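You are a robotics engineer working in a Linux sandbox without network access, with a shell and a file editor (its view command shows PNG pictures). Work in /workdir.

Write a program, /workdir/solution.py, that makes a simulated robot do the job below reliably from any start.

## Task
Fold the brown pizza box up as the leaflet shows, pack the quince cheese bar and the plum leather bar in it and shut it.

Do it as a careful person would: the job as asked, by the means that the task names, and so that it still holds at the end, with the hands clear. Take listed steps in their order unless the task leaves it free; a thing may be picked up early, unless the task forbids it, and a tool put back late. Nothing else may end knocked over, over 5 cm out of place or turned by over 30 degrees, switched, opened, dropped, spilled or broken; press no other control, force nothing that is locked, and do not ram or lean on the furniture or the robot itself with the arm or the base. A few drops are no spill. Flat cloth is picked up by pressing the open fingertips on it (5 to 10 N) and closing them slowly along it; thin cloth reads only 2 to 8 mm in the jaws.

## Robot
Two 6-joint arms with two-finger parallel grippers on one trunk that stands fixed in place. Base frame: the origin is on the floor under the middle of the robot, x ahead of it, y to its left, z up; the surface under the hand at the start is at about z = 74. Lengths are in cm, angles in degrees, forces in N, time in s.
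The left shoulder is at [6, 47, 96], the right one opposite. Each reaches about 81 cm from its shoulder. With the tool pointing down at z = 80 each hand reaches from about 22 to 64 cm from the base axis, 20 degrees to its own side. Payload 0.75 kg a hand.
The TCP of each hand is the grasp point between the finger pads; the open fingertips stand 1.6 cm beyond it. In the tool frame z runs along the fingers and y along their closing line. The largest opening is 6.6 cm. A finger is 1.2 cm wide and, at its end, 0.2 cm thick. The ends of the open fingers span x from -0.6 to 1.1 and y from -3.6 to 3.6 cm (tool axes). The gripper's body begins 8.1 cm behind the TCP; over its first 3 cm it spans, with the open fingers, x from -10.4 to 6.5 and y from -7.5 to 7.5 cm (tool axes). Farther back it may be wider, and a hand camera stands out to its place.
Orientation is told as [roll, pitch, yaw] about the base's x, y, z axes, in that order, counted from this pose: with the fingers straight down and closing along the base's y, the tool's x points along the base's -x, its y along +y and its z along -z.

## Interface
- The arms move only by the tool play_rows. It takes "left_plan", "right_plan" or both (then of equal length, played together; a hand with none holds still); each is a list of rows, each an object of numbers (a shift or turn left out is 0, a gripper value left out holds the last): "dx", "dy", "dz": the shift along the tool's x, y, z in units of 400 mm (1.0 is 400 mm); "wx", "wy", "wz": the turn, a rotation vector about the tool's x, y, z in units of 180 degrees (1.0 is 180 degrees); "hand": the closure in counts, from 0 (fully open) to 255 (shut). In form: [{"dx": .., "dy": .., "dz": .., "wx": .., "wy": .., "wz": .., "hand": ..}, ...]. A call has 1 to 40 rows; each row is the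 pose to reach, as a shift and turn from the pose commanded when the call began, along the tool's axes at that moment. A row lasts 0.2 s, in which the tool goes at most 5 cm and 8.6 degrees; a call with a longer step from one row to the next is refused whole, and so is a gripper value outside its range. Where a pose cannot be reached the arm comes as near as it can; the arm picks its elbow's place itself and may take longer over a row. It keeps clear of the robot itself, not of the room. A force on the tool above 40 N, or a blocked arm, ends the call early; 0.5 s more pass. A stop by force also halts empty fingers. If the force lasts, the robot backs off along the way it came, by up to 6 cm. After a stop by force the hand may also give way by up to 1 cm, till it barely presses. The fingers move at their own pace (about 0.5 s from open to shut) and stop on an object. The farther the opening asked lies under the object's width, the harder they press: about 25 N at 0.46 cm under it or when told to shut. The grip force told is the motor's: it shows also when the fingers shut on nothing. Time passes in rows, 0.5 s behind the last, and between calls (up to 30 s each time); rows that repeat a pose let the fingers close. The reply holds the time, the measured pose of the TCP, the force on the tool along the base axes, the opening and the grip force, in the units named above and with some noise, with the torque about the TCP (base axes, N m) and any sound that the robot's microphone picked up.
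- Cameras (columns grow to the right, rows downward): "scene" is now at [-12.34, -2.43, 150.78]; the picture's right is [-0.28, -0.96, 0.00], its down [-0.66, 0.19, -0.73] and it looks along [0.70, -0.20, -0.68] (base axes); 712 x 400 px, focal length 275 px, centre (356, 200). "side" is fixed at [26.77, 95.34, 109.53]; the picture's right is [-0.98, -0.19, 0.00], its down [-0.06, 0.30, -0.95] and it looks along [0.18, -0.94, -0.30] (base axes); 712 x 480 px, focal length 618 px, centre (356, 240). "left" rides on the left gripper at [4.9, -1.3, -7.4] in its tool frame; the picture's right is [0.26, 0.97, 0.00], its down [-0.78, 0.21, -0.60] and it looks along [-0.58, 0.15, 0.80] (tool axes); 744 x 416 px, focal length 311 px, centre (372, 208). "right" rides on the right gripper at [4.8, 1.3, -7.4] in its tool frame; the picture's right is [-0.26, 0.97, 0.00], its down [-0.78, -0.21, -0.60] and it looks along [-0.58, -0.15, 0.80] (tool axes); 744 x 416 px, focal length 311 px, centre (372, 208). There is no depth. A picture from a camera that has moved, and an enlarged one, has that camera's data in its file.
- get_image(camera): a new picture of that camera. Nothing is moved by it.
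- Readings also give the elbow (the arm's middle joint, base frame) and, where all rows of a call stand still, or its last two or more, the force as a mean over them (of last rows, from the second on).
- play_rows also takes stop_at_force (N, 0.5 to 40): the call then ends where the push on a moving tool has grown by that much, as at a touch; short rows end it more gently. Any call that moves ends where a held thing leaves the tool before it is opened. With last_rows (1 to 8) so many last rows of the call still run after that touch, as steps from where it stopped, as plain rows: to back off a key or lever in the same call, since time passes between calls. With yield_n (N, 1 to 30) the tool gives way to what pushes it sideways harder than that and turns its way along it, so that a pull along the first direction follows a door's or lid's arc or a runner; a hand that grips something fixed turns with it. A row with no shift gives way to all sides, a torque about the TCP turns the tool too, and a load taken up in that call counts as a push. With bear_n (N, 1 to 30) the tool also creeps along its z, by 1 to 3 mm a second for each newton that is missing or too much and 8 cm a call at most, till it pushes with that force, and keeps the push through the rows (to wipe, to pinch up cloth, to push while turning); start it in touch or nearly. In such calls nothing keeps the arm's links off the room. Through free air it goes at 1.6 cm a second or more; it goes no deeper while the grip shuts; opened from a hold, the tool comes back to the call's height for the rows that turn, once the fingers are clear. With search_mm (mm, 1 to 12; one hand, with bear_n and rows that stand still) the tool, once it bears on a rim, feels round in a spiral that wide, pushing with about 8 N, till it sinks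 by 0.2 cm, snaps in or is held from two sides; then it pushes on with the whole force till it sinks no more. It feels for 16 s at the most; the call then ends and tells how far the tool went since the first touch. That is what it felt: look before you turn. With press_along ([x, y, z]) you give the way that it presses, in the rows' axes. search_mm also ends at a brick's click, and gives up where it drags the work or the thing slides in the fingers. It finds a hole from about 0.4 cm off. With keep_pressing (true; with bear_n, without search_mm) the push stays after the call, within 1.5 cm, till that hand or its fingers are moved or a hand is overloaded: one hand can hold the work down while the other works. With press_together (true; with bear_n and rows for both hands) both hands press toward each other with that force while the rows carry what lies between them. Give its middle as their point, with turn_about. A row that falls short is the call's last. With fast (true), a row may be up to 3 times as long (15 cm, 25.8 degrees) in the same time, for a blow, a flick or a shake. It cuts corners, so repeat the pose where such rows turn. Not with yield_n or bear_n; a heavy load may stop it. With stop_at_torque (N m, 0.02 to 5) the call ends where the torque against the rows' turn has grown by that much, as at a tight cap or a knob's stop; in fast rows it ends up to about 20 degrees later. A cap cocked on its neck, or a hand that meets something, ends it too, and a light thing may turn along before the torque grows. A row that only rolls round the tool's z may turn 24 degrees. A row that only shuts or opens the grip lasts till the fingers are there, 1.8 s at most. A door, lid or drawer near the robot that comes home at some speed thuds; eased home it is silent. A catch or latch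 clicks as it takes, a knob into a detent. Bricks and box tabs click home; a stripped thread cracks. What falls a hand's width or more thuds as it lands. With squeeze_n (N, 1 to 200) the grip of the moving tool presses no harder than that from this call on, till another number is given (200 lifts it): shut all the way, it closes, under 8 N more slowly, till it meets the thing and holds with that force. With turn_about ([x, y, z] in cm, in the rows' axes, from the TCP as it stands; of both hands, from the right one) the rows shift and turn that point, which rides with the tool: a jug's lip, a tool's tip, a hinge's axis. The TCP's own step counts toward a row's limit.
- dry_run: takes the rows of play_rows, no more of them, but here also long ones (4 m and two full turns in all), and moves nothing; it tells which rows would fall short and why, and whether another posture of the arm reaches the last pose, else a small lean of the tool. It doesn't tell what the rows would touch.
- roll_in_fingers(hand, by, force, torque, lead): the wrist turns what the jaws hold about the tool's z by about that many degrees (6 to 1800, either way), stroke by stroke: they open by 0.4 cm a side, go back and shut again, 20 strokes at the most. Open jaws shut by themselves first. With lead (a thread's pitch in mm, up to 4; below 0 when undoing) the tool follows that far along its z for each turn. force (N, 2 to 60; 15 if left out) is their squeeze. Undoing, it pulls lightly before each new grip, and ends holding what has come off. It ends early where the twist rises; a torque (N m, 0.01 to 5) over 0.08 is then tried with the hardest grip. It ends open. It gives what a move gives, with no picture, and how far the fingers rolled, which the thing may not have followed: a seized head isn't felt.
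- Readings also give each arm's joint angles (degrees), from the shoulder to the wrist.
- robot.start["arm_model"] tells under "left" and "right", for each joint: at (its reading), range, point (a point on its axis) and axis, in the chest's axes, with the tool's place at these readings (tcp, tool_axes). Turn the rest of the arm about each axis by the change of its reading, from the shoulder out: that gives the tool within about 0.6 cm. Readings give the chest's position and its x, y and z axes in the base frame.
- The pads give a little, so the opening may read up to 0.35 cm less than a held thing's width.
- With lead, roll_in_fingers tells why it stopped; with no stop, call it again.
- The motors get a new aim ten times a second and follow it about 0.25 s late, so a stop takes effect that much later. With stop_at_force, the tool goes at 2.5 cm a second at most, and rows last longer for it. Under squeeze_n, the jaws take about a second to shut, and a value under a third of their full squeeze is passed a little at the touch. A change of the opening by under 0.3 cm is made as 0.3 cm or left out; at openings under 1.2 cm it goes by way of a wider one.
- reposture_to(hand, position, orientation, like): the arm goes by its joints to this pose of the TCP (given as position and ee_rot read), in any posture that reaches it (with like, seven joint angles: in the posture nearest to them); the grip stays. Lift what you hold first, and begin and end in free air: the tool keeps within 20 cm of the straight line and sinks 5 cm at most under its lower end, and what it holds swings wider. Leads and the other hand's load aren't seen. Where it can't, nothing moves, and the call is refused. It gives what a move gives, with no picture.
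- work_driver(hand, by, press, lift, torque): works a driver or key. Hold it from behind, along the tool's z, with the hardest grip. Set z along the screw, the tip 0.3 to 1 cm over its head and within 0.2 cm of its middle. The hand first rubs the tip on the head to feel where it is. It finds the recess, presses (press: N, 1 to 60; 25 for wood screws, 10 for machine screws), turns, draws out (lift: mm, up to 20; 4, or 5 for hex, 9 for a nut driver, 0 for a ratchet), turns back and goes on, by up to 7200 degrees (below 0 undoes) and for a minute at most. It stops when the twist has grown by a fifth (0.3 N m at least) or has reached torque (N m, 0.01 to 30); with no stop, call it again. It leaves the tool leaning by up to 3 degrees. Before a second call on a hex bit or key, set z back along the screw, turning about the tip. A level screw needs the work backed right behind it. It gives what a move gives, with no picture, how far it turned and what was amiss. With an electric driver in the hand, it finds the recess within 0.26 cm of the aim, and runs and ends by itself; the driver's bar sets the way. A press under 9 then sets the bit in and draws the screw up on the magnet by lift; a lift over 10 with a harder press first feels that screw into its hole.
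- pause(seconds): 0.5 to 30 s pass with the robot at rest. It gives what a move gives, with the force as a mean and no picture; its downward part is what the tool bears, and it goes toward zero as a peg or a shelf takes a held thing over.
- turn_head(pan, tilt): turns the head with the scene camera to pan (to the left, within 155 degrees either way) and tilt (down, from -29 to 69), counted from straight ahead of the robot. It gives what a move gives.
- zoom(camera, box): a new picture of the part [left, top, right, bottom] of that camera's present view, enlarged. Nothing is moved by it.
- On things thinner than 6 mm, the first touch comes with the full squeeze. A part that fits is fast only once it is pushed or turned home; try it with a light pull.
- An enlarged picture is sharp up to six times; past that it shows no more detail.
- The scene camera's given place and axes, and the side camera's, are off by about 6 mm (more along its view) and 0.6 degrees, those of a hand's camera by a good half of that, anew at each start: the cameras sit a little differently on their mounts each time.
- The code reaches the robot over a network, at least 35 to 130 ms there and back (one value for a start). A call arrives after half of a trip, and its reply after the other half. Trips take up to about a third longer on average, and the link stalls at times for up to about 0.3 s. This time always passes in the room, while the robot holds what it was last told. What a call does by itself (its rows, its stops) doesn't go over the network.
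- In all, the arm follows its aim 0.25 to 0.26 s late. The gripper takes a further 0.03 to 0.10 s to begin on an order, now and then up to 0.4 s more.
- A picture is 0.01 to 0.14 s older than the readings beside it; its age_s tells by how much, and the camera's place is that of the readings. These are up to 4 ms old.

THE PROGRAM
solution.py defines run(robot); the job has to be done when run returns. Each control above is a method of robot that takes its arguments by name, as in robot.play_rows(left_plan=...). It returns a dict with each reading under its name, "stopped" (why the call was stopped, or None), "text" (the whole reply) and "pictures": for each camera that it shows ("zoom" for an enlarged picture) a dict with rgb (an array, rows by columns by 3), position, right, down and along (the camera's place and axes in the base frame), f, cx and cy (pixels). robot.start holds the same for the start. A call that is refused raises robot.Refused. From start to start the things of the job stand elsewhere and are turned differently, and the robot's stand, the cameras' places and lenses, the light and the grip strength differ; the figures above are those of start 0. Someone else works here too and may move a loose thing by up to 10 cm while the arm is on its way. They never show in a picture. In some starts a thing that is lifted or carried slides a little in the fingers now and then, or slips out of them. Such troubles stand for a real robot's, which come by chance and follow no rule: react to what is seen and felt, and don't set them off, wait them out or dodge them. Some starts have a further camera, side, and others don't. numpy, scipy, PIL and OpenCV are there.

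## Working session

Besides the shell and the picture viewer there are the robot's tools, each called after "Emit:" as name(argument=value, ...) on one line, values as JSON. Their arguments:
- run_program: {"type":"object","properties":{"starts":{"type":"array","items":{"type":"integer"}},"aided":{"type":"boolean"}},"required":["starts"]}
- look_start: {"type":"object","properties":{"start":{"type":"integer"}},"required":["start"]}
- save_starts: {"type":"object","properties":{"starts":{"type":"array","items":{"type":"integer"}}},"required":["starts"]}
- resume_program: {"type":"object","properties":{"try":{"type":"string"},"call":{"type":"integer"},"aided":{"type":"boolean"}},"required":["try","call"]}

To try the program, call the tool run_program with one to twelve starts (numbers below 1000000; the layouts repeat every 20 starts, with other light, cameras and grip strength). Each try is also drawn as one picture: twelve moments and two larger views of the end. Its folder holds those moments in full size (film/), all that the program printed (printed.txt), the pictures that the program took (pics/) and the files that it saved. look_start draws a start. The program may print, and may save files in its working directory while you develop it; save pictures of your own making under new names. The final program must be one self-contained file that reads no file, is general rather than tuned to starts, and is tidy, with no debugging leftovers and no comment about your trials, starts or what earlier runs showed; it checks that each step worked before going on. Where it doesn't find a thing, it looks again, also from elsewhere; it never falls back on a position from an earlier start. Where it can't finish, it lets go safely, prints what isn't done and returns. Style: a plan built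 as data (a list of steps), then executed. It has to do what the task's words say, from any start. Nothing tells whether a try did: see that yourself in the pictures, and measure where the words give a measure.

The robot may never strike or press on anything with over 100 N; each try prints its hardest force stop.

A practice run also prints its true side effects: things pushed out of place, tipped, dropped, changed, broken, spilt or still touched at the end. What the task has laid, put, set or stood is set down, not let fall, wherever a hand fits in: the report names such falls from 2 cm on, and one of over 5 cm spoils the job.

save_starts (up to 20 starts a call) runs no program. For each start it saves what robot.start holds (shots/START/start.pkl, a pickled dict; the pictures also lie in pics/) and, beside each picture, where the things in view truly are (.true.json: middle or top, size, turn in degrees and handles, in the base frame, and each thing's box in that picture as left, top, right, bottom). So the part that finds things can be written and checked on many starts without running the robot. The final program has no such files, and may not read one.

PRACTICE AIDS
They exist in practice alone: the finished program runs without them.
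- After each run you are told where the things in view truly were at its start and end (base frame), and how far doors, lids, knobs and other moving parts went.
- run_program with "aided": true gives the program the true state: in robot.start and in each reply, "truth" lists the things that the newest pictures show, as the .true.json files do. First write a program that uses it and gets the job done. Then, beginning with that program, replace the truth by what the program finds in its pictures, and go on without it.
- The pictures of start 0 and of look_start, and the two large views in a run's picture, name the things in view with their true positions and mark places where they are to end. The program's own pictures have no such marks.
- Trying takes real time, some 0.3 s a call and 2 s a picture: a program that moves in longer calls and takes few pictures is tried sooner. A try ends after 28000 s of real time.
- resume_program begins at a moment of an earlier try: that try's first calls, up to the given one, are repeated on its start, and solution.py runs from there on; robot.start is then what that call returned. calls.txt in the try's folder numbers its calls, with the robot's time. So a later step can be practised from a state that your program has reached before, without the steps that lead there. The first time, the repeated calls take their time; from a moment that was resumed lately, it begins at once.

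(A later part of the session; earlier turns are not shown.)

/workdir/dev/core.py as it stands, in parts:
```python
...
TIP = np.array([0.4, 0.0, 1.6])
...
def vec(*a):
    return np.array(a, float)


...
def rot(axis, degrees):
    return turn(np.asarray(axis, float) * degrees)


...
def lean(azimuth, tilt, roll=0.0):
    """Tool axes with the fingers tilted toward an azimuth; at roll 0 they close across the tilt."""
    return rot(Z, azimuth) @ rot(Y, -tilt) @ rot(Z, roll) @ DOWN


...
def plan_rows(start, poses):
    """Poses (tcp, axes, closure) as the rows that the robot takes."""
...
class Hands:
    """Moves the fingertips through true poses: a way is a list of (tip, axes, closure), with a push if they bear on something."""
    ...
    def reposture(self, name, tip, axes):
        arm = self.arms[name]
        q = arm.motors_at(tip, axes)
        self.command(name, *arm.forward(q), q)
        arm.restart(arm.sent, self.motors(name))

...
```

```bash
    # ------------------------------------------------------------ holding and shifting the box
    def pad(self, name, u, v, pose=None):
        """The pose of open fingers that rest on the flat card."""
        pose = self.pose if pose is None else pose
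        origin, axes = frame(pose)
        return origin + axes @ vec(u, v, CARD + 0.25), lean(pose[2] + 90 * self.hands.arms[name].side, 30)

    def hold(self, force, **pads):
        h = self.hands
        self.travel(**{name: (tip + Z * 1.2, axes, OPEN) for name, (tip, axes) in pads.items()})
        h.settle(*pads, within=0.15, rounds=2)
        h.play({name: h.straight(name, [(tip, axes, OPEN), (tip, axes, OPEN, bearing(force))], pace=0.5)
                for name, (tip, axes) in pads.items()})

    def steady(self, name, force=12.0):
        """Holds the blank down at that hand's end."""
        self.hold(force, **{name: self.pad(name, 0, 18 if name == "left" else -16)})

    def lift(self, *names):
        h = self.hands
        h.play({name: h.straight(name, [(h.tip(name)[0] + Z * up, None, None) for up in (0.3, 3.0)]) for name in names})

    def drag(self, target):
        """Slides the blank under both hands' fingertips."""
        h, start, force = self.hands, self.pose, 6.0
        target = start + (target - start) * min(1.0, 40 / (abs(target[2] - start[2]) + 1e-6))
        choices = {"left": [(0, 18), (4, 18), (0, 12), (4, 12), (4, 25), (-4, 12), (8, 12)],
                   "right": [(0, -12), (4, -12), (4, -17), (0, -6), (4, -6), (-4, -12), (8, -6)]}
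        spots = {name: max(spots, key=lambda spot: min(15, self.ease(name, [[self.pad(name, *spot, pose) for pose in (start, target)]])))
                 for name, spots in choices.items()}
        ways = {name: [self.pad(name, *spot)] for name, spot in spots.items()}
        self.hold(force, **{name: way[0] for name, way in ways.items()})
        n = int(max(np.linalg.norm((target - start)[:2]), abs(target[2] - start[2]) / 3) / 0.7) + 1
        for t in np.arange(1, n + 1) / n:
            for name, way in ways.items():
                tip, axes = self.pad(name, *spots[name], start + (target - start) * t)
                way.append((tip, axes, OPEN, bearing(force) + np.r_[unit(tip - way[-1][0]) * force * 0.5, 0, 0, 0]))
        self.pose = target
        h.play({name: h.straight(name, way[1:] + way[-1:]) for name, way in ways.items()})
        show(h, "dragged", "left", "right")
        self.lift(*spots)

    def on_front(self, width=0.0, lean_out=0.0, force=0.0, pitch=0.0, up=0.0):
        """The right hand's pose astride the rolled front wall, with the box pitched about its front edge."""
        swing, flip = rot(self.way(1, 0), pitch), np.sign(self.hands.goal("right")[1][:, 1] @ self.way(0, 1))
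        tip = self.at(0, -END_AT, up) + swing @ self.way(0, 0.33, 2.2)
        return tip, swing @ rot(self.way(1, 0), lean_out) @ tool(-Z, self.way(0, flip)), closure(width), bearing(force)

    def take_front(self):
        h, tip = self.hands, self.at(0, 0.33 - END_AT, 2.2)
        down, = self.approach("right", [[(tip + Z * up, tool(-Z, self.way(0, 1)), closure(3.5))] for up in (6, 0)], 0.15)
        h.move("right", *down, *[self.on_front()] * 4, pace=2, squeeze_n=200)
        show(h, "taken", "right")
        if not 0.6 < h.opening("right") < 1.3:
            raise Failed("the front wall is not between the fingers")

    def leave_front(self, up=7.0):
        self.hands.move("right", *[self.on_front(3.0)] * 3, self.on_front(3.0, up=up))

    def shift(self, target):
        """Takes the box by its front wall and slides it."""
        self.take_front()
        start, way = self.pose, []
        n = int(max(np.linalg.norm((target - start)[:2]), abs(target[2] - start[2]) / 2.5) / 1.2) + 2
        for t in np.arange(n + 1) / n:
            self.pose = start + (target - start) * t
            way.append(self.on_front(pitch=3, up=0.5))
        self.hands.move("right", *way, *[self.on_front(force=3)] * 2, spin=2.5)
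        self.leave_front()

    def bring(self, station):
        """Moves the box to a station unless it lies there."""
        for _ in range(4):
            if (np.abs(self.pose - STATIONS[station]) < LEEWAY).all():
                return
            (self.shift if self.locked else self.drag)(STATIONS[station])
            self.park()
            self.look()
        raise Failed("the box does not follow the hands")

    # ------------------------------------------------------------ the sides and their ears
    def stroke(self, name, stages, squeeze):
        h = self.hands
        press, bite, fold, leave = self.approach(name, stages)
        h.move(name, *press, pace=0.3)
        h.move(name, *bite, squeeze_n=squeeze)
        show(h, "bite", name)
        h.move(name, *fold, spin=3)
        show(h, "fold", name)
        h.move(name, *leave)

    def prise(self, name, crease, inward, slant):
        h = self.hands
        for tilt in (-2.5, -3.5, -1.5):
            press, bite, fold, leave = self.approach(name, prise_stages(crease, inward, slant, tilt))
            h.move(name, *press, pace=0.3)
            h.move(name, *bite, squeeze_n=20)
            show(h, "bite", name)
            if abs(h.opening(name) - EAR_WIDE + 0.13) < 0.2:
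                h.move(name, *fold, spin=3)
                show(h, "fold", name)
                h.move(name, *leave)
                return
            h.move(name, press[1], press[1], press[0])

    def crush(self, name, crease, inward, slant, start, goal):
        """Takes a side so far over that it springs back to upright."""
        h, flip = self.hands, np.eye(3)

        def pose(angle, force=0.0, up=0.0):
            tip, axes, *rest = cam_pose(crease, inward, slant, angle, force, up)
            return tip, axes @ flip, *rest

        def reached():
            tip, axes = h.tip(name)
            normal = unit(axes[:, 1] * np.sign(axes[:, 1] @ inward) + BACK * axes[:, 2])
            return min(range(100, 175), key=lambda a: abs((crease + edge_of(inward, a) - tip) @ normal - 0.16))

        over = [pose(start - 11)] + [pose(a, (a - start) / 12) for a in np.arange(start, 138, 4.0)]
        over, = self.approach(name, [[pose(start - 11, 0, 4)], over], 0.3)
        flip = pose(start - 11)[1].T @ over[0][1]
        h.move(name, *over, pace=1.0)
        for force in range(9, 34, 3):
            if reached() >= goal or np.linalg.norm(h.reply[name + "_ft_force"]) > 32:
                break
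            h.move(name, *[pose(min(goal + 1, reached() + 4), force)] * 2)
        show(h, f"crushed {force} a{reached()}", name)
        h.move(name, *[pose(a, (a - 85) / 20) for a in range(reached(), 84, -6)], pose(80), pose(80, 0, 4))

    def fold_side(self, sign):
        """One go at a side: the first lifts it off the table, the next ones bend it further and further over."""
        part, name = SIDES[sign] + "side", "left" if sign > 0 else "right"
        self.bring(part)
        start, inward = self.angles[part], self.way(-sign, 0)
        if start < 12:
            self.expect({part: 25})
            self.prise(name, self.at(sign * SIDE_AT, sign * 10.6), inward, 14 if sign > 0 else 20)
        elif start < 73:
            anchor = min(JAWS - (WALL * cosd(start) + (0.15 - TAPER * WALL) * sind(start)) - 0.65, 5.2)
            goal, steepest = (152, 43) if anchor > 3 else (140, 52)
            self.expect({part: min(1.6 * start, 78)})
            self.stroke(name, stroke_stages(self.at(sign * SIDE_AT, sign * 6.3), inward, 6 if sign > 0 else 20, WALL, start, goal, anchor, steepest),
                        12 if start < 45 else 25)
        else:
            self.expect({part: 86, **{SIDES[sign] + ear: -15 for ear in ENDS.values()}})
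            self.steady(OTHER[name])
            self.crush(name, self.at(sign * SIDE_AT, sign * 4), inward, 10 if sign > 0 else 15, start, 151 + 3 * self.earlier(part))
            self.lift(OTHER[name])

    def fold_ears(self, end):
        """One go at both ears of an end: the first turns them in, the next lays them flat against their sides."""
        h, name = self.hands, "left" if end > 0 else "right"
        self.bring("walls")
        self.steady(OTHER[name])
        for sign in (-1, 1):
            part = SIDES[sign] + ENDS[end]
            start = self.angles[part]
            if start < 55:
                self.expect({part: 77})
                pinch, fold, leave = self.approach(name, twist_stages(self.at(sign * SIDE_AT, end * EAR_AT, 4.3), Z * sign * end, self.way(0, end), start), 0.2)
                h.move(name, *pinch, pace=2, squeeze_n=25)
                h.move(name, *fold)
                show(h, "twisted", name)
                h.move(name, *leave, spin=7.5)
            elif start < EAR_DONE:
                self.expect({part: 93})
                push, shut, leave = self.approach(name, clamp_stages(self.at(sign * SIDE_AT, end * EAR_AT, 3.8), self.way(0, -end), self.way(-sign, 0)), 0.15)
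                h.move(name, *push, pace=1.0, squeeze_n=15)
                h.move(name, *shut)
                show(h, "clamped", name)
                h.move(name, *leave, pace=1.2)
        self.lift(OTHER[name])

    # ------------------------------------------------------------ the front wall
    def lift_inner_wall(self):
        """Bends the inner wall's end off the table, so that a fingertip gets under it later."""
        self.bring("walls")
        self.expect({"inner wall": 14})
        self.stroke("right", stroke_stages(self.at(0, -END_AT - WALL - TOP), self.way(0, 1), 0, INNER, 0, 60, 0.25, 45), 10)

    def roll_way(self):
        """Jaws that roll the front wall over: one fingertip pushes the inner wall round, the other backs the front wall."""
        upright = tool(-Z, self.way(0, 1))

        def pose(tip, tilt, width, push=(0, 0)):
            axes = rot(self.way(1, 0), tilt) @ upright
            lever, force = axes[:, 1] * width / 2, self.way(0, *push)
            return self.at(0, tip[0] - END_AT, tip[1] + CARD / 2) - lever, axes, closure(width), np.r_[force, np.cross(lever, force) / 100]

        def heading(angle):
            return vec(-cosd(angle), sind(angle))

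        way = [pose(vec(-13.5, 0.3), 48, 0), pose(vec(-11.2, 0.4), 48, 0)]
        for t in np.arange(0.2, len(ROLL) - 0.99, 0.2):
            wall, top, inner, along, tilt, gap, forward, down = (np.interp(t, np.arange(len(ROLL)), column) for column in ROLL.T)
            slope = wall + top + inner
            tip = WALL * heading(wall) + TOP * heading(wall + top) + along * heading(slope) + CARD / 2 * heading(slope - 90)
            span = (tip[0] + CARD / 2 + gap) / cosd(tilt)
            way.append(pose(tip, tilt, np.clip(span, 0, JAWS * np.clip(t - 2, 0, 1)), (forward, -down)))
        return way[:1], way[1:42], way[42:]

    def seat_tabs(self):
        """Pinches the rolled wall flat and rocks the jaws, so that the inner finger drags the tabs down into their slots."""
        h, name, clicks = self.hands, "right", self.hands.clicks
        for force in (8, 14, 20, 14, 20):
            h.move(name, *[self.on_front(width, 6) for width in (2.4, 1.8, 1.2, 0, 0, 0)], pace=0.5)
            show(h, "pinched", name)
            for lean_out in (0, -5, -10):
                h.move(name, *[self.on_front(0, lean_out, force)] * 2, spin=2)
                show(h, f"rock {lean_out}", name)
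                if h.clicks - clicks >= 2:
                    self.locked = True
                    h.move(name, self.on_front(0, 0, 4), spin=2)
                    return
            h.move(name, self.on_front(0, 0), spin=3)

    def fold_front(self):
        h = self.hands
        self.bring("walls")
        self.expect({"front wall": 90, "wall top": 80, "inner wall": 101})
        self.hold(15, left=self.pad("left", 0, 2))
        rise, tuck = self.approach("right", self.roll_way(), 0.15)
        h.move("right", *rise, pace=1.2, spin=3, squeeze_n=200)
        show(h, "risen", "right")
        self.lift("left")
        self.park("left")
        h.move("right", *tuck, pace=1.2, spin=3)
        show(h, "tucked", "right")
        self.seat_tabs()
        self.leave_front()

    # ------------------------------------------------------------ the back wall and the lid's rim
    def raise_back(self):
        """Lifts the lid by its flap till the back wall stands, and lays it back, where it stays a little off the table."""
        h = self.hands

        def pose(slope, back=0.0, width=0.0):
            along = self.way(0, cosd(max(slope, 35)), sind(max(slope, 35)))
            tip = self.at(0, END_AT + 22.1 * cosd(slope), 22.1 * sind(slope) + CARD / 2) + along * (2.3 + back)
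            return tip, tool(-along, np.cross(self.way(1, 0), along)), closure(width)

        self.bring("walls")
        self.take_front()
        h.move("right", *[self.on_front(pitch=max(0.0, 12 - 0.55 * self.angles["back wall"]))] * 2, spin=4)
        self.expect({"back wall": 10, "lid": 0, "lid flap": 8})
        take, up, down, leave = self.approach("left", [
            [pose(13, 8, JAWS)], [pose(13, 0, JAWS)] + [pose(13)] * 5, [pose(slope) for slope in range(16, 95, 4)],
            [pose(slope) for slope in range(90, 1, -4)], [pose(14)] + [pose(14, 0, 4)] * 4 + [pose(14, 7, 4)]], 0.3)
        h.move("left", *take, squeeze_n=8)
        show(h, "on flap", "left")
        h.move("right", self.on_front(), self.on_front(force=8), spin=4)
        if not 0.15 < h.opening("left") < 0.6:
            raise Failed("the flap is not between the fingers")
        h.move("left", *up, pace=2)
        show(h, "back up", "left")
        self.raised = h.opening("left") > 0.15
        h.move("left", *down, pace=2)
        h.move("left", *leave)
        self.leave_front()

    def fold_rim(self, sign):
        """Folds a wing (sign 1 or -1) or the flap (0): a finger goes under it, the other hand holds the lid, the finger goes round."""
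        h, part = self.hands, SIDES[sign] + "lid wing" if sign else "lid flap"
        self.bring(part)
        crease, out = (self.at(7.7 * sign, 26.4, CARD / 2), self.way(sign, 0)) if sign else (self.at(0, 30.65, CARD / 2), self.way(0, 1))
        axes = lean(self.pose[2] - 90, 45, -90 * sign if sign else 180)

        def pose(angle, force=0.0, back=0.0, up=0.0, width=0.0):
            lever, radius = self.way(0, 1, -1) * width * 0.354, np.interp(angle, (10, 60), (4.3 if sign else 3.4, 3.6))
            push = force * (Z * cosd(angle + 9) - out * sind(angle + 9))
            tip = crease + radius * (out * cosd(angle) + Z * sind(angle)) + self.way(0, back, up)
            return tip - lever, axes, closure(width), np.r_[push, np.cross(lever, push) / 100]

        wide, goal = JAWS * abs(sign), min(172, (167 if sign else 138) + 5 * self.earlier(part))
        self.take_front()
        h.move("right", self.on_front(pitch=max(0.0, (14 - self.angles["back wall"]) * 0.55)), spin=2)
        self.expect({part: 92 if sign else 74})
        self.travel(clear=12, left=pose(7, back=6, up=0.3, width=wide))
        h.settle("left", within=0.15, rounds=2)
        h.move("left", pose(7, width=wide), pace=1.5, squeeze_n=8)
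        show(h, "under", "left")
        h.move("right", self.on_front(), spin=2)
        self.leave_front()
        pin = [(self.at(-1.3 * sign, END_AT + 13 * cosd(slope), 0.5 + 13 * sind(slope)), lean(self.pose[2] + 90, 28), closure(5))
               for slope in (25, 12, 0)]
        self.travel(clear=12, right=pin[0])
        h.move("right", *pin[1:], pin[2] + (bearing(18),), pace=0.8)
        h.move("left", *[pose(a, 2.5, width=wide) for a in range(10, 81, 7)],
               *[pose(a, 3.0, width=wide * max(0, (104 - a) / 24)) for a in range(80, 129, 6)])
        show(h, "at 128", "left", "right")
        h.settle("left", within=0.4, rounds=2)
        h.move("left", *[pose(a, 3.0 + max(0, a - 150) / 6) for a in np.r_[128:goal:6, goal, goal]])
        h.settle("left", within=0.5, rounds=2)
        show(h, "over", "left")
        h.arms["left"].trim = np.zeros(6)
        h.move("left", *[pose(a, (a - 60) / 30) for a in np.r_[goal:59:-12]], pose(60, 0, 5, 2), pose(60, 0, 7, 8))
        h.move("right", *pin[::-1], pace=1.5)

    # ------------------------------------------------------------ the bars
    def bar(self, name):
        if self.bars[name] is None:
            raise Failed(f"the {name} is not in sight")
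        return self.bars[name]

    def in_box(self, place):
        u, v, _ = frame(self.pose)[1].T @ (np.r_[place[:2], TABLE] - self.at(0, 0))
        return u, v

    def carry_way(self, source, target, clear):
        """The easiest of the ways in which the right hand can take a bar from one place to another, and its ease."""
        on_card = drawn(panel_outlines(self.pose, self.angles))
        ways = []
        for tilt, a, b in product((0, 12, 24, 36), (0, 180), (0, 180)):
            ends = [np.r_[place[:2], place[2] + turned, CARD * on_map(on_card, place[None])[0]] for place, turned in ((source, a), (target, b))]
            ways.append(self.either("right", carry_stages(*ends, tilt, clear)))
            if self.ease("right", ways[-1]) > 15:
                break
        way = max(ways, key=lambda stages: self.ease("right", stages))
        return way, self.ease("right", way)

    def carry(self, name, target, clear):
        h = self.hands
        for _ in range(4):
            (above, take, *legs, leave), _ = self.carry_way(self.bar(name), target, clear)
            tip, axes = h.goal("right")
            if np.linalg.norm(above[0][0] - tip) < 1.2 and np.linalg.norm(rotvec(axes.T @ above[0][1])) < 12:
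                break
            self.travel(right=above[0])
            h.settle("right", within=0.15)
            place, score = search_bar(h.picture("right"), name, self.bar(name), 11, 0.2)
            note_bar(self, name, place, score)
            if score < 0.4:
                raise Failed(f"the {name} is not where it was")
            self.bars[name] = place
        h.move("right", *above, *take, pace=1.2, squeeze_n=6)
        for leg, pace in zip(legs, (2.5, 2.0, 1.0)):
            show(h, "carry", "right")
            if abs(h.opening("right") - BAR_WIDE) > 0.4:
                raise Failed(f"the {name} is not between the fingers")
            h.move("right", *leg, pace=pace)
        show(h, "put", "right")
        h.move("right", *leave, pace=1.5)

    def room_needed(self):
        """How far each cell of the map is from where the box will lie or slide."""
        poses = [self.pose + (STATIONS["walls"] - self.pose) * t for t in np.linspace(0, 1, 9)]
        swept = drawn([outline for pose in poses for outline in panel_outlines(pose, self.angles)])
        return np.minimum(distance_to(swept) - 3, distance_to(drawn([WORK_AREA])))

    def in_the_way(self):
        free = self.room_needed()
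        return [name for name in BAR_HUES if free[drawn([oblong(self.bar(name), BAR_LONG, BAR_WIDE)])].min() <= 0]

    def set_aside(self):
        """Moves a bar that is in the way to the nearest free place on the table."""
        name = max(self.in_the_way(), key=lambda other: self.bar(other)[0])
        source, others = self.bar(name), [oblong(self.bar(other), BAR_LONG, BAR_WIDE) for other in BAR_HUES if other != name]
        free = (self.room_needed() > 0.5) & (distance_to(~self.table) > 2.5) & (distance_to(drawn(others)) > 3) & (self.room > 5)
        places = [vec(*place) for place in product(range(28, 66), range(-46, -8), (0, 90))]
        places = [place for place in places if on_map(free, np.r_[oblong(place, BAR_LONG, BAR_WIDE), oblong(place, 3, BAR_WIDE)]).all()]
        for place in sorted(places, key=lambda place: np.linalg.norm(place[:2] - source[:2]))[:90:3]:
            if self.carry_way(source, place, 3.4)[1] > 8:
                self.unsure.add("bars")
                return self.carry(name, place, 3.4)
        raise Failed(f"there is no free place for the {name}")

    def pack(self, name):
        self.bring("lid")
        self.unsure.add("bars")
        self.carry(name, np.r_[self.at(0, SEATS[name])[:2], self.pose[2]], 8.2)

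    def packed(self, name):
        origin, axes = frame(self.pose)
        return (np.abs((oblong(self.bar(name), BAR_LONG, BAR_WIDE) - origin[:2]) @ axes[:2, :2]) < (7.6, 7.6)).all()

    # ------------------------------------------------------------ the lid
    def on_lid(self, wall, lid, far):
        """The left fingertips' pose against the lid's outer face, far from its crease."""
        tip = self.at(0, END_AT, CARD / 2) + WALL * self.heading(wall) + far * self.heading(wall + lid) + 0.5 * self.heading(wall + lid - 90)
        return tip, lean(self.pose[2] - 90, 45, 180), SHUT

    def on_flap(self, lid, flap, back=0.0):
        """The right fingertips' pose against the flap's outer face."""
        tip = self.at(0, END_AT, CARD / 2 + WALL) + 16.17 * self.heading(90 + lid) + 2.8 * self.heading(90 + lid + flap)
        return tip + 0.3 * self.heading(lid + flap) + self.way(0, -back, back / 3), lean(self.pose[2] + 90, 50), SHUT

    def heading(self, angle):
        return self.way(0, cosd(angle), sind(angle))

    def shut_lid(self):
        """One hand pushes the lid over while the other tucks its flap in behind the front wall."""
        h = self.hands
        self.bring("lid")
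        self.take_front()
        h.move("right", self.on_front(force=6))
        self.expect({"back wall": 90, "lid": 64})
        tip, axes, _ = self.on_lid(3, 0, 14)
        self.travel(clear=13, left=(tip + self.way(0, 6), axes, SHUT))
        h.move("left", *[self.on_lid(wall, 0, 14) for wall in range(3, 90, 4)], *[self.on_lid(90, lid, 14) for lid in range(0, 13, 4)], pace=1.5)
        show(h, "up", "left")
        self.leave_front(4.6)
        h.move("right", (self.at(0, -16, 9), lean(self.pose[2] + 90, 30), SHUT))
        self.travel(right=self.on_flap(64, 70, 5))
        h.move("left", *[self.on_lid(90, lid, 14 - lid / 30) for lid in range(16, 65, 4)], pace=1.5)
        show(h, "low", "left", "right")
        self.look()
        self.expect({"back wall": 90, "lid": 90, "lid flap": 90})
        h.play({"left": h.straight("left", [self.on_lid(90, 64, 11.9)]), "right": h.straight("right", [self.on_flap(64, 70, 2)])})
        h.settle("left", "right", within=0.15, rounds=2)
        h.move("right", *[self.on_flap(64, flap) for flap in range(70, 105, 8)], pace=1.0)
        show(h, "pushed", "left", "right")
        lids = range(66, 79, 2)
        h.play({"left": h.straight("left", [self.on_lid(90, lid, 11.9) for lid in lids]),
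                "right": h.straight("right", [self.on_flap(lid, 102) for lid in lids])})
        show(h, "in", "left", "right")
        h.move("right", self.on_flap(78, 102, 6), pace=1.0)
        h.move("left", *[self.on_lid(90, lid, 11.9) for lid in (80, 82, 84, 86, 88, 89, 89, 89)])
        show(h, "shut", "left")
        h.move("left", *[self.on_lid(90, lid, 11.9) for lid in (87, 84, 80, 60)], pace=1.0)


# ---------------------------------------------------------------- the plan
Step = namedtuple("Step", "what act done goes")
SIDE_DONE, EAR_DONE = 83, 87


def folded(least, *parts):
    return lambda job: all(job.angles[part] >= least for part in parts)


CLEAR = Step("move the bars out of the way", Job.set_aside, lambda job: not job.in_the_way(), 6)
PLAN = [
    Step("find the flat box", Job.find_box, lambda job: job.room is not None, 2),
    Step("measure the arms against it", Job.calibrate, lambda job: job.calibrated, 3),
    CLEAR,
    Step("fold the far side up", lambda job: job.fold_side(1), folded(SIDE_DONE, "far side"), 10),
    Step("fold the near side up", lambda job: job.fold_side(-1), folded(SIDE_DONE, "near side"), 10),
    Step("turn the back ears in", lambda job: job.fold_ears(1), folded(EAR_DONE, "far back ear", "near back ear"), 4),
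    Step("lift the end of the inner wall", Job.lift_inner_wall, folded(9, "inner wall"), 4),
    Step("turn the front ears in", lambda job: job.fold_ears(-1), folded(EAR_DONE, "far front ear", "near front ear"), 4),
    Step("roll the front wall over the ears and lock its tabs", Job.fold_front, lambda job: job.locked, 1),
    Step("fold the back wall up", Job.raise_back, lambda job: job.raised, 3),
    Step("fold the far wing", lambda job: job.fold_rim(1), folded(86, "far lid wing"), 3),
    Step("fold the near wing", lambda job: job.fold_rim(-1), folded(86, "near lid wing"), 3),
    Step("fold the flap", lambda job: job.fold_rim(0), folded(55, "lid flap"), 3),
    Step("pack the " + QUINCE, lambda job: job.pack(QUINCE), lambda job: job.packed(QUINCE), 5),
    Step("pack the " + PLUM, lambda job: job.pack(PLUM), lambda job: job.packed(PLUM), 5),
    Step("shut the lid", Job.shut_lid, folded(85, "back wall", "lid"), 1),
]


def carry_out(job, step):
    """Repeats a step, with a look after each go, till it is seen to be done; tells whether it is."""
    for go in range(step.goes + 1):
        try:
            if job.calibrated and (go or job.unsure):
                job.park()
                job.look()
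            if step.done(job):
                return True
            if go < step.goes:
                mark(job, step)
                step.act(job)
        except (Failed, job.hands.robot.Refused) as trouble:
            print(f"Could not {step.what} at this go: {trouble}")
            job.back_off()
    return False


def run(robot):
    job = Job(robot)
    for k, step in enumerate(PLAN):
        if not carry_out(job, step):
            print("Not done: " + "; ".join(later.what for later in PLAN[k:] if later is not CLEAR))
            return
    print("The box is folded, packed and shut.")
'''
open('dev/job.py','w').write(head+body)
c=open('dev/core.py').read()
c=c.replace('import re\n','import re\nfrom collections import Counter, namedtuple\nfrom contextlib import suppress\nfrom itertools import product\n',1)
open('dev/core.py','w').write(c)
EOF
cat > dev/dbg.py <<'EOF'


import pickle, base64, sys
np.set_printoptions(precision=2, suppress=True, linewidth=200)
F0=lambda a:','.join(f'{x:.0f}' for x in a)
F1=lambda a:','.join(f'{x:.1f}' for x in a)
F2=lambda a:','.join(f'{x:.2f}' for x in a)
TRUTH={}; NCALL=[0]; MOCK=False; LOG=[]; FRESH=set()
def _nm(n): return n.replace('brown pizza box ','').replace('left ','near ').replace('right ','far ')
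def _truth(r):
    if 'truth' in r: TRUTH.update({_nm(t['name']):t for t in r['truth']}); FRESH.clear(); FRESH.update(_nm(t['name']) for t in r['truth'])
_call=Hands.call
def call(s,control,**k):
    r=_call(s,control,**k); NCALL[0]+=1; _truth(r)
    extra=[l for l in r['text'].split('\n') if l.strip() and not l.startswith(('stop','time_s','left_','right_','chest','head','left joints','right joints'))]
    if control in('play_rows','pause','reposture_to') and (extra or r['stopped']): print(f'  [{NCALL[0]}] TEXT',str(r['stopped'])[:50 if 'left the' in str(r['stopped']) else 100],*[e[:200] for e in extra])
    return r
Hands.call=call
AB=lambda n:''.join(w[0] for w in n.split()).upper().replace('FS','FaS')
def angles():
    b=TRUTH.get('brown pizza box')
    return '| '+' '.join(f"{AB(n)}={t['now']:.0f}" for n,t in sorted(TRUTH.items()) if abs(t.get('now',0))>2.5)+(f" @{F1(b['centre'][:2])} {b['yaw']:.0f} t{b['tilt']}" if b else '')
def show(h,tag,*names):
    s=f'  [{NCALL[0]}] {tag}'
    for n in names: s+=f" {n[0]}:e {F1(h.tip(n)[0]-h.goal(n)[0])} F {F0(h.reply[n+'_ft_force'])} o{h.reply[n+'_opening']}"
    print(s,angles())
def true_pose():
    M={'brown pizza box':(0,0),'back wall':(0,11.57),'front wall':(0,-11.57),'inner wall':(0,-18.02),'near back ear':(-11.05,11.26),'near front ear':(-11.05,-11.26),'far back ear':(11.05,11.26),'far front ear':(11.05,-11.26),'near side':(-11.06,0),'far side':(11.06,0),'lid':(0,22.63),'wall top':(0,-14.81),'near lid wing':(-9.95,22.98),'far lid wing':(9.95,22.98)}
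    T=TRUTH; n=[k for k in M if k in FRESH and T[k]['centre'][2]<74.25]; b=T['brown pizza box']
    if len(n)<3:
        if 'lid' in FRESH and T['lid']['centre'][2]<80: d=np.subtract(T['lid']['centre'],b['centre']); return vec(*b['centre'][:2],np.degrees(np.arctan2(-d[0],d[1])))
        return vec(*b['centre'][:2],b['yaw'])
    a=np.array([complex(*M[k]) for k in n]); b=np.array([complex(*T[k]['centre'][:2]) for k in n])
    r=((b-b.mean())*(a-a.mean()).conj()).sum(); r/=abs(r); c=b.mean()-r*a.mean()
    return vec(c.real,c.imag,np.degrees(np.angle(r)))
def to_mine(job,p):
    a,b=job.gauge
    return vec(*(b[:2]+rot(Z,b[2]-a[2])[:2,:2]@(vec(*p[:2])-a[:2])),p[2]+b[2]-a[2])
def strip(o):
    if isinstance(o,dict) and not isinstance(o,Counter): return {k:(np.zeros(v.shape[:2]+(0,)) if k=='rgb' else strip(v)) for k,v in o.items()}
    if isinstance(o,(list,tuple)): return type(o)(strip(v) for v in o)
    return o
def log(kind,job,**more):
    LOG.append(strip(dict(kind=kind,n=NCALL[0],pose=job.pose,angles=dict(job.angles),unsure=set(job.unsure),truth=(to_mine(job,true_pose()),{p:TRUTH[p]['now'] for p in PANELS if p in TRUTH and 'now' in TRUTH[p]},set(FRESH)) if TRUTH and hasattr(job,'gauge') else None,**more)))
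    if not MOCK: pickle.dump(LOG,open('log.pkl','wb'))
def mark(job,step):
    print(f'== [{NCALL[0]}] {step.what} t={job.hands.reply["time_s"]:.0f}',angles())
    st=dict(arms={n:strip(vars(a)) for n,a in job.hands.arms.items()},job=strip({k:v for k,v in vars(job).items() if k!='hands'}),n=NCALL[0],step=PLAN.index(step) if step is not CLEAR else getattr(job,'k',1)+1)
    if step is not CLEAR: job.k=st['step']
    for k in('table','room'):
        if st['job'][k] is not None: st['job'][k]=st['job'][k].astype(np.float16 if k=='room' else bool)
    import zlib
    if not MOCK: open(f'state_{NCALL[0]}.pkl','wb').write(zlib.compress(pickle.dumps(st)))
    if step.what.startswith(STOP): print('STOP'); raise SystemExit
def note(job,name):
    if NOTES and not MOCK: log('hand',job,view=job.hands.picture(name),name=name)
def note_sight(job,name,x,count,spread): print('   ',name[0],count,F1(x[:6]),F2(np.sqrt(np.diag(spread))))
def note_fit(job,sights,mounts,misses):
    if TRUTH: job.gauge=(true_pose(),job.pose)
    print('  cal',len(sights),'pose',job.pose,true_pose() if TRUTH else '','rms',np.sqrt((misses**2).mean(0)),*[F1(a.offset) for a in job.hands.arms.values()]); log('cal',job,sights=sights,mounts=mounts)
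def note_bar(job,name,place,score):
    t=TRUTH.get(name); print('  bar',name[0],F1(place),f'{score:.2f}','scene',F1(job.bars[name]),'true',F1(to_mine(job,(*t['centre'][:2],t['yaw']-90))) if t else '')
STOP=('-',); NOTES=False
_run=run
def run(robot):
    global Job,PLAN
    _truth(robot.start)
    try:
        if 'STATE' not in globals(): return _run(robot)
        import zlib
        st=pickle.loads(zlib.decompress(base64.b64decode(STATE))); job=Job(robot); vars(job).update(st['job']); NCALL[0]=st['n']
        if job.room is not None: job.room=job.room.astype(np.float32)
        for n,a in job.hands.arms.items(): vars(a).update(st['arms'][n])
        for step in PLAN[st['step']:]:
            if not carry_out(job,step): print('Not done',step.what); return
        print('ALL DONE',angles())
    except SystemExit: pass
EOF
cat > dev/aid.py <<'EOF'
def look(job):
    view=job.zoom_on_box(); log('look',job,view=view)
    if not MOCK:
        job.pose=to_mine(job,true_pose())
        for p in PANELS:
            if p in FRESH and 'now' in TRUTH[p]: job.angles[p]=TRUTH[p]['now']
    if 'bars' in job.unsure: job.find_bars()
    job.unsure.clear()
Job.look=look
NOTES=True
EOF
cat > dev/mk.sh <<'EOF'
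#!/bin/sh
# mk.sh extra [state.pkl] [python line]
cd /workdir
cat dev/core.py dev/see.py dev/job.py dev/dbg.py dev/$1.py > solution.py
if [ -n "$2" ]; then echo "STATE='$(base64 -w0 $2)'" >> solution.py; fi
if [ -n "$3" ]; then echo "$3" >> solution.py; fi
python3 -m py_compile solution.py
EOF
python3 - <<'EOF'
s=open('/workdir/dev/mock.py').read()
s=s.replace("s.start=pickle.load(open('/workdir/shots/0/start.pkl','rb'))","s.start=pickle.load(open(f'/workdir/shots/{S}/start.pkl','rb'))")
a=s.index("        if 'STATE' in G:"); b=s.index("    def put(")
s=s[:a]+s[b:]
s=s.replace("print('MOCK: body low/near'","print('MOCK:',STEP[0],'body low/near'").replace("b[:,0].min()<18.7","b[b[:,2]<90,0].min(initial=99)<18.7").replace("print(f'MOCK: hands","print(f'MOCK: {STEP[0]} hands").replace("print('MOCK: wrist","print('MOCK:',STEP[0],'wrist").replace("print('MOCK: command","print('MOCK:',STEP[0],'command").replace("worst<2.5","worst<1.5")
s=s.replace("""                    if abs(s.r[n+'_joint""","""                    if JOB and JOB[0].room is not None and G['on_map'](JOB[0].room,b-0.2*(b[:,2:]-74)*G['X']).min()<-0.5: print('MOCK:',STEP[0],'leaflet',n,p.round(1))
                    if abs(s.r[n+'_joint""")
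s=s[:s.index("G['MOCK']=True")]+'''G['MOCK']=True; STEP=['']; JOB=[]; Job=G['Job']; vec=G['vec']; rng=np.random.default_rng(int(os.environ.get('SEED',0))); JIT=float(os.environ.get('JIT',0))
class Any(float):
    def __sub__(s,o): return s
    __add__=__sub__
    def __abs__(s): return 0.0
    def __lt__(s,o): return True
    __gt__=__lt__
G['Hands'].opening=lambda h,n:Any(1)
def mark(job,step): STEP[0]=step.what[:22]; JOB[:]=[job]
G['mark']=mark
def find_box(job):
    import json,glob
    T={}
    for f in glob.glob(f'/workdir/shots/{S}/pics/*.true.json'):
        for t in json.load(open(f))['things']: T[t['name']]=t
    for n in G['PARK']: job.hands.reposture(n,*G['PARK'][n])
    job.scene=job.hands.picture('scene'); b=T['brown pizza box']; job.pose=vec(*b['centre'][:2],b['yaw']); FB(job,job.scene)
    w=job.scene['rgb'].astype(float); P=G['ground'](G['MAP_FROM'],G['MAP_CELL'],G['MAP_SIZE']); br=G['sample'](G['brightness'](w),G['project'](job.scene,P))
    import cv2
    white=(br>0.75*np.percentile(br[job.room<0],95))&(job.room<0)&(P[...,0]>45); white=cv2.morphologyEx(white.astype(np.uint8),cv2.MORPH_OPEN,np.ones((4,4),np.uint8))
    hull=cv2.fillConvexPoly(white*0,cv2.convexHull(cv2.findNonZero(white)),1)>0; job.room=G['distance_to'](hull)-G['distance_to'](~hull)
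    job.table|=(P[...,0]>50)&(P[...,0]<72)&~hull&job.table[60][None]
FB=Job.find_bars; Job.find_bars=lambda job,view=None:None
def calibrate(job):
    for n in job.hands.arms:
        for p in job.viewpoints(n,10): job.hands.swing(**{n:p})
        job.park(n)
    job.calibrated=True
G['PLAN'][0]=G['PLAN'][0]._replace(act=find_box); G['PLAN'][1]=G['PLAN'][1]._replace(act=calibrate)
G['search_bar0']=G['search_bar']; G['search_bar']=lambda v,n,m,r,c:(m,1) if r<20 else G['search_bar0'](v,n,m,r,c)
def wrap(name,after):
    f=getattr(Job,name)
    def g(job,*a): f(job,*a); after(job,*a)
    setattr(Job,name,g)
def carried(job,n,t,c): job.bars[n]=t; print('INFO',n[0],t.round(0))
wrap('carry',carried); wrap('seat_tabs',lambda job:setattr(job,'locked',True))
def jit(job,t): job.pose=t+JIT*G['LEEWAY']*rng.choice([-.98,.98],3)
wrap('drag',jit); wrap('shift',jit)
Job.look=lambda job:job.unsure.clear()
for S in map(int,sys.argv[1:] or [0]):
    buf=io.StringIO(); JOB.clear()
    try:
        with contextlib.redirect_stdout(buf): m=Mock(); G['_run'](m)
    except BaseException as e:
        import traceback; print('\\n'.join([l[:200] for l in traceback.format_exc().split('\\n') if '~~' not in l and '^^' not in l][-8:]))
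    L=buf.getvalue().split('\\n'); seen=set(); M=[]
    for l in L:
        if l.startswith(('MOCK','Could','Not done')) and l[:36] not in seen: seen.add(l[:36]); M.append('   '+l[:130])
    print(S,'plays',m.n,*[l[5:] for l in L if l.startswith('INFO')][:-2],'ok' if 'packed and shut' in L[-2] else 'FAILED'); print(*M[:8],sep='\\n',end='\\n' if M else '')
'''
open('/workdir/dev/mock.py','w').write(s)
EOF
sh dev/mk.sh aid; time python3 dev/mock.py 0 3
```

```text
0 plays 538 q [ 37. -33.   0.] ok
3 plays 550 p [ 36. -33.   0.] q [ 47. -35.  90.] ok
real	0m16.358s
user	0m16.343s
sys	0m0.092s
```

```bash
cd /workdir; (python3 dev/mock.py 1 2 4 5 6 7 8 9 10 > tmp/m1.txt &  JIT=1 python3 dev/mock.py 11 12 13 14 15 16 17 18 19 > tmp/m2.txt; wait); cat tmp/m1.txt tmp/m2.txt | cut -c1-150
```

```text
1 plays 551 p [ 57. -12.  90.] q [ 56. -25.  90.] ok
2 plays 35 FAILED
   Could not measure the arms against it at this go: the right hand cannot look at the box
   Not done: measure the arms against it; fold the far side up; fold the near side up; turn the back ears in; lift the end of the inn
4 plays 502 FAILED
   Could not pack the plum leather bar at this go: the right hand does not reach [61.8 -9.2 83. ]
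   Not done: pack the plum leather bar; shut the lid
5 plays 551 p [ 58. -17.  90.] q [ 41. -33.   0.] ok
6 plays 538 q [ 30. -33.   0.] ok
7 plays 37 FAILED
   Could not move the bars out of the way at this go: there is no free place for the quince cheese bar
   Not done: fold the far side up; fold the near side up; turn the back ears in; lift the end of the inner wall; turn the front ears 
8 plays 550 p [ 56. -24.  90.] q [ 39. -33.   0.] ok
9 plays 537 p [ 31. -33.   0.] ok
10 plays 501 FAILED
   Could not pack the plum leather bar at this go: the right hand does not reach [ 57.8 -10.8  83. ]
   Not done: pack the plum leather bar; shut the lid
11 plays 561 p [ 61. -11.   0.] q [ 56. -22.  90.] ok
   MOCK: fold the near side up body low/near right [ 24.9 -17.1  80.7] [ 17.2 -30.1  86. ]
   MOCK: turn the back ears in body low/near left [26.   9.  79.6] [18.6  2.6 89.2]
   MOCK: turn the front ears in body low/near right [ 24.3 -15.6  79.7] [ 17.2 -25.4  89.3]
12 plays 557 p [ 57. -13.  90.] q [ 56. -26.  90.] ok
   MOCK: fold the near side up body low/near right [23.7 -4.8 79.1] [ 17.7 -13.2  86.7]
   MOCK: turn the back ears in body low/near left [24.3 13.6 79.7] [17.2  7.4 89.2]
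   MOCK: turn the front ears in body low/near right [ 25.9 -11.   79.6] [ 18.6 -21.2  89.2]
13 plays 550 p [ 56. -30.  90.] q [ 32. -33.   0.] ok
   Could not fold the near side up at this go: the right hand does not reach [35.  -3.5 75.6]
   MOCK: turn the back ears in body low/near left [24.3 13.6 79.7] [17.2  7.4 89.2]
   MOCK: turn the front ears in body low/near right [ 25.9 -11.   79.6] [ 18.6 -21.2  89.2]
   MOCK: fold the far wing body low/near left [30.2 10.4 77.8] [18.5 11.7 79.3]
   Could not fold the near wing at this go: the right hand does not reach [42.7 10.3 75.9]
14 plays 559 p [ 56. -22.  90.] q [ 35. -33.   0.] ok
   Could not fold the near side up at this go: the right hand does not reach [35.  -3.5 75.6]
   Could not turn the back ears in at this go: the left hand does not reach [44.7  6.6 78.3]
   MOCK: fold the far wing body low/near left [30.2 10.4 77.8] [18.5 11.7 79.3]
15 plays 557 p [ 56. -21.  90.] q [ 31. -33.   0.] ok
   MOCK: fold the near side up body low/near right [ 24.9 -11.2  80.7] [ 17.2 -24.2  86.1]
   MOCK: turn the back ears in body low/near left [26.  14.9 79.7] [18.6  8.5 89.2]
   MOCK: turn the front ears in body low/near right [24.3 -9.7 79.6] [ 17.2 -19.5  89.2]
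   MOCK: fold the far wing body low/near left [30.3 16.3 77.8] [18.6 17.7 79.4]
16 plays 547 q [ 57. -12.  90.] p [ 41. -33.   0.] ok
   MOCK: turn the back ears in body low/near left [26.  14.9 79.7] [18.6  8.5 89.2]
   MOCK: turn the front ears in body low/near right [24.3 -9.7 79.6] [ 17.2 -19.5  89.2]
17 plays 556 p [ 56. -20.  90.] q [ 30. -33.   0.] ok
   Could not fold the near side up at this go: the right hand does not reach [35.  -3.5 75.6]
   MOCK: turn the back ears in body low/near left [24.3 13.6 79.7] [17.2  7.4 89.2]
   MOCK: turn the front ears in body low/near right [ 25.9 -11.   79.6] [ 18.6 -21.2  89.2]
18 plays 550 p [ 39. -33.   0.] q [ 56. -20.  90.] ok
   MOCK: turn the back ears in body low/near left [24.3  7.8 79.6] [17.2  1.6 89.2]
   MOCK: turn the front ears in body low/near right [ 26.  -16.8  79.7] [ 18.6 -27.   89.3]
   Could not fold the near wing at this go: the right hand does not reach [42.7 10.3 75.9]
19 plays 561 p [ 60. -13.   0.] q [ 33. -33.   0.] ok
   MOCK: fold the near side up body low/near right [ 24.9 -17.1  80.7] [ 17.2 -30.1  86. ]
   MOCK: fold the near wing body low/near left [22.3 13.2 83. ] [15.4 14.8 84.4]
```

```bash
cd /workdir; cat dev/core.py > solution.py; cat >> solution.py <<'EOF'
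def run(robot):
    h=Hands(robot)
    h.reposture('left',vec(30,38,96),lean(-20,0))
    for tag,axes in (('rail',lean(90,0)),('housing',lean(0,0,180)),('camera',lean(0,0)),('rail tilt',rot(Y,-40)@lean(90,0)),('rail lean',lean(90,45))):
        h.reposture('right',vec(36,-10,95),axes)
        for y in (-10,-25):
            out=[]
            for z in (75,79,83,88,95):
                xs=np.arange(37,17.4,-0.5)
                r=robot.dry_run(right_plan=plan_rows(h.arms['right'].sent,[(vec(x,y,z)-axes@TIP,axes,0) for x in xs]))
                m=re.search(r'[Rr]ows? (\d+)',r['text'])
                if tag=='rail' and y==-10 and z==75: print(r['text'][:600])
                k=int(m[1])-1 if m else 39
                B=np.array([(-10.8, 0, -12.6), (6.1, 0, -9.6), (1.1, 7.5, -9.7), (1.1, -7.5, -9.7), (-3.4, 7.5, -12.6), (-3.4, -7.5, -12.6)])@axes.T+(xs[k],y,z)
                b=B[B[:,0].argmin()]; out.append(f"tip {xs[k]:.1f} body {b[0]:.1f}@{b[2]:.0f}"+('' if 'itself' in r['text'] or 'body' in r['text'] else '?'))
            print(tag,y,*out,sep=' | ')
EOF
```

```text
(no output)
```

Emit:
run_program(starts=[0], aided=true)

```text
start 0: the program ran to its end; ended at 17 s after 56 calls; force stops 0; side effects: none; picture: runs/060_start0/film.png
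truly, at the start (base frame, cm): brown pizza box middle [42.2, 10.4, 74.1], turned -10.0 degrees; quince cheese bar middle [37.3, -24.0, 74.8], turned -64.0 degrees; brown pizza box inside top [42.2, 10.5, 74.3], turned -10.0 degrees; plum leather bar middle [63.2, -18.3, 74.8], turned -99.0 degrees; brown pizza box left front ear middle [29.3, 1.3, 74.1], turned to -0.0 degrees (shut 90.0, open 0.0); brown pizza box left side middle [31.3, 12.3, 74.1], turned to -0.0 degrees (shut 90.0, open 0.0); brown pizza box inner wall middle [39.0, -7.4, 74.1], turned to -0.0 degrees (shut 90.0, open 0.0); brown pizza box front wall middle [40.1, -1.0, 74.1], turned to -0.0 degrees (shut 90.0, open 0.0); brown pizza box wall top middle [39.5, -4.2, 74.1], turned to -0.0 degrees (shut 90.0, open 0.0); brown pizza box left back ear middle [33.3, 23.4, 74.1], turned to 0.0 degrees (shut 90.0, open 0.0); brown pizza box back wall middle [44.2, 21.8, 74.1], turned to -0.0 degrees (shut 90.0, open 0.0); brown pizza box right front ear middle [51.0, -2.7, 74.1], turned to -0.0 degrees (shut 90.0, open 0.0); brown pizza box right side middle [53.1, 8.4, 74.1], turned to -0.0 degrees (shut 90.0, open 0.0); brown pizza box left lid wing middle [36.5, 34.8, 74.1], turned to 0.0 degrees (shut 90.0, open 0.0); brown pizza box right back ear middle [55.0, 19.5, 74.1], turned to 0.0 degrees (shut 90.0, open 0.0)
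truly, at the end (base frame, cm): brown pizza box middle [42.2, 10.4, 74.1], turned -10.0 degrees; quince cheese bar middle [37.3, -24.0, 74.8], turned -64.0 degrees; brown pizza box inside top [42.2, 10.5, 74.3], turned -10.0 degrees; plum leather bar middle [63.2, -18.3, 74.8], turned -99.0 degrees; brown pizza box inner wall middle [39.0, -7.4, 74.1], turned to -0.0 degrees (shut 90.0, open 0.0); brown pizza box wall top middle [39.5, -4.2, 74.1], turned to -0.0 degrees (shut 90.0, open 0.0); brown pizza box left lid wing middle [36.5, 34.8, 74.1], turned to 0.0 degrees (shut 90.0, open 0.0); brown pizza box front wall middle [40.1, -1.0, 74.1], turned to -0.0 degrees (shut 90.0, open 0.0); brown pizza box left front ear middle [29.3, 1.3, 74.1], turned to -0.0 degrees (shut 90.0, open 0.0); brown pizza box left back ear middle [33.3, 23.4, 74.1], turned to 0.0 degrees (shut 90.0, open 0.0); brown pizza box right front ear middle [51.0, -2.7, 74.1], turned to -0.0 degrees (shut 90.0, open 0.0); brown pizza box lid middle [46.2, 32.6, 74.1], turned to 0.0 degrees (shut 90.0, open 0.0); brown pizza box lid flap middle [48.1, 43.0, 74.1], turned to 0.0 degrees (shut 90.0, open 0.0); brown pizza box back wall middle [44.2, 21.8, 74.1], turned to -0.0 degrees (shut 90.0, open 0.0); brown pizza box left side middle [31.3, 12.3, 74.1], turned to -0.0 degrees (shut 90.0, open 0.0); brown pizza box right side middle [53.1, 8.4, 74.1], turned to -0.0 degrees (shut 90.0, open 0.0)
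truly, parts that move: brown pizza box left front ear turns from 90 (shut) to 0 (open) degrees: -0 at the start, -0 to -0 on the way, -0 at the end; brown pizza box left side turns from 90 (shut) to 0 (open) degrees: -0 at the start, -0 to -0 on the way, -0 at the end; brown pizza box inner wall turns from 90 (shut) to 0 (open) degrees: -0 at the start, -0 to -0 on the way, -0 at the end; brown pizza box front wall turns from 90 (shut) to 0 (open) degrees: -0 at the start, -0 to -0 on the way, -0 at the end; brown pizza box wall top turns from 90 (shut) to 0 (open) degrees: -0 at the start, -0 to -0 on the way, -0 at the end; brown pizza box left back ear turns from 90 (shut) to 0 (open) degrees: 0 at the start, 0 to 0 on the way, 0 at the end; brown pizza box back wall turns from 90 (shut) to 0 (open) degrees: -0 at the start, -0 to -0 on the way, -0 at the end; brown pizza box right front ear turns from 90 (shut) to 0 (open) degrees: -0 at the start, -0 to -0 on the way, -0 at the end
right hand would fall short: row 28, 29, 30, 31, 32, 33, 34, 35, 36, 37, 38, 39, 40 (row 28: the arm would meet the robot's body; short by 0.3 cm and 0.0 degrees; no clear posture reaches the last pose from here)
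rail | -10 | tip 23.5 body 16.0@85 | tip 22.5 body 15.0@89 | tip 21.0 body 13.5@93 | tip 17.5 body 10.0@98? | tip 17.5 body 10.0@105?
rail | -25 | tip 23.5 body 16.0@85 | tip 22.5 body 15.0@89 | tip 21.0 body 13.5@93 | tip 17.5 body 10.0@98? | tip 17.5 body 10.0@105?
housing | -10 | tip 20.5 body 9.7@88 | tip 19.5 body 8.7@92 | tip 18.0 body 7.2@96 | tip 17.5 body 6.7@101? | tip 17.5 body 6.7@108?
housing | -25 | tip 20.5 body 9.7@88 | tip 19.5 body 8.7@92 | tip 18.0 body 7.2@96 | tip 17.5 body 6.7@101? | tip 17.5 body 6.7@108?
camera | -10 | tip 22.0 body 15.9@85 | tip 18.5 body 12.4@89 | tip 18.0 body 11.9@93 | tip 17.5 body 11.4@98? | tip 17.5 body 11.4@105?
camera | -25 | tip 21.5 body 15.4@85 | tip 18.5 body 12.4@89 | tip 18.0 body 11.9@93 | tip 17.5 body 11.4@98? | tip 17.5 body 11.4@105?
rail tilt | -10 | tip 30.5 body 16.7@80 | tip 30.5 body 16.7@84 | tip 25.0 body 11.2@88 | tip 17.5 body 3.7@93? | tip 17.5 body 3.7@100?
rail tilt | -25 | tip 30.5 body 16.7@80 | tip 30.5 body 16.7@84 | tip 25.0 body 11.2@88 | tip 17.5 body 3.7@93? | tip 17.5 body 3.7@100?
rail lean | -10 | tip 25.0 body 17.5@81 | tip 23.0 body 15.5@85 | tip 21.5 body 14.0@89 | tip 17.5 body 10.0@94? | tip 17.5 body 10.0@101?
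rail lean | -25 | tip 25.0 body 17.5@81 | tip 23.5 body 16.0@85 | tip 21.5 body 14.0@89 | tip 17.5 body 10.0@94? | tip 17.5 body 10.0@101?
```

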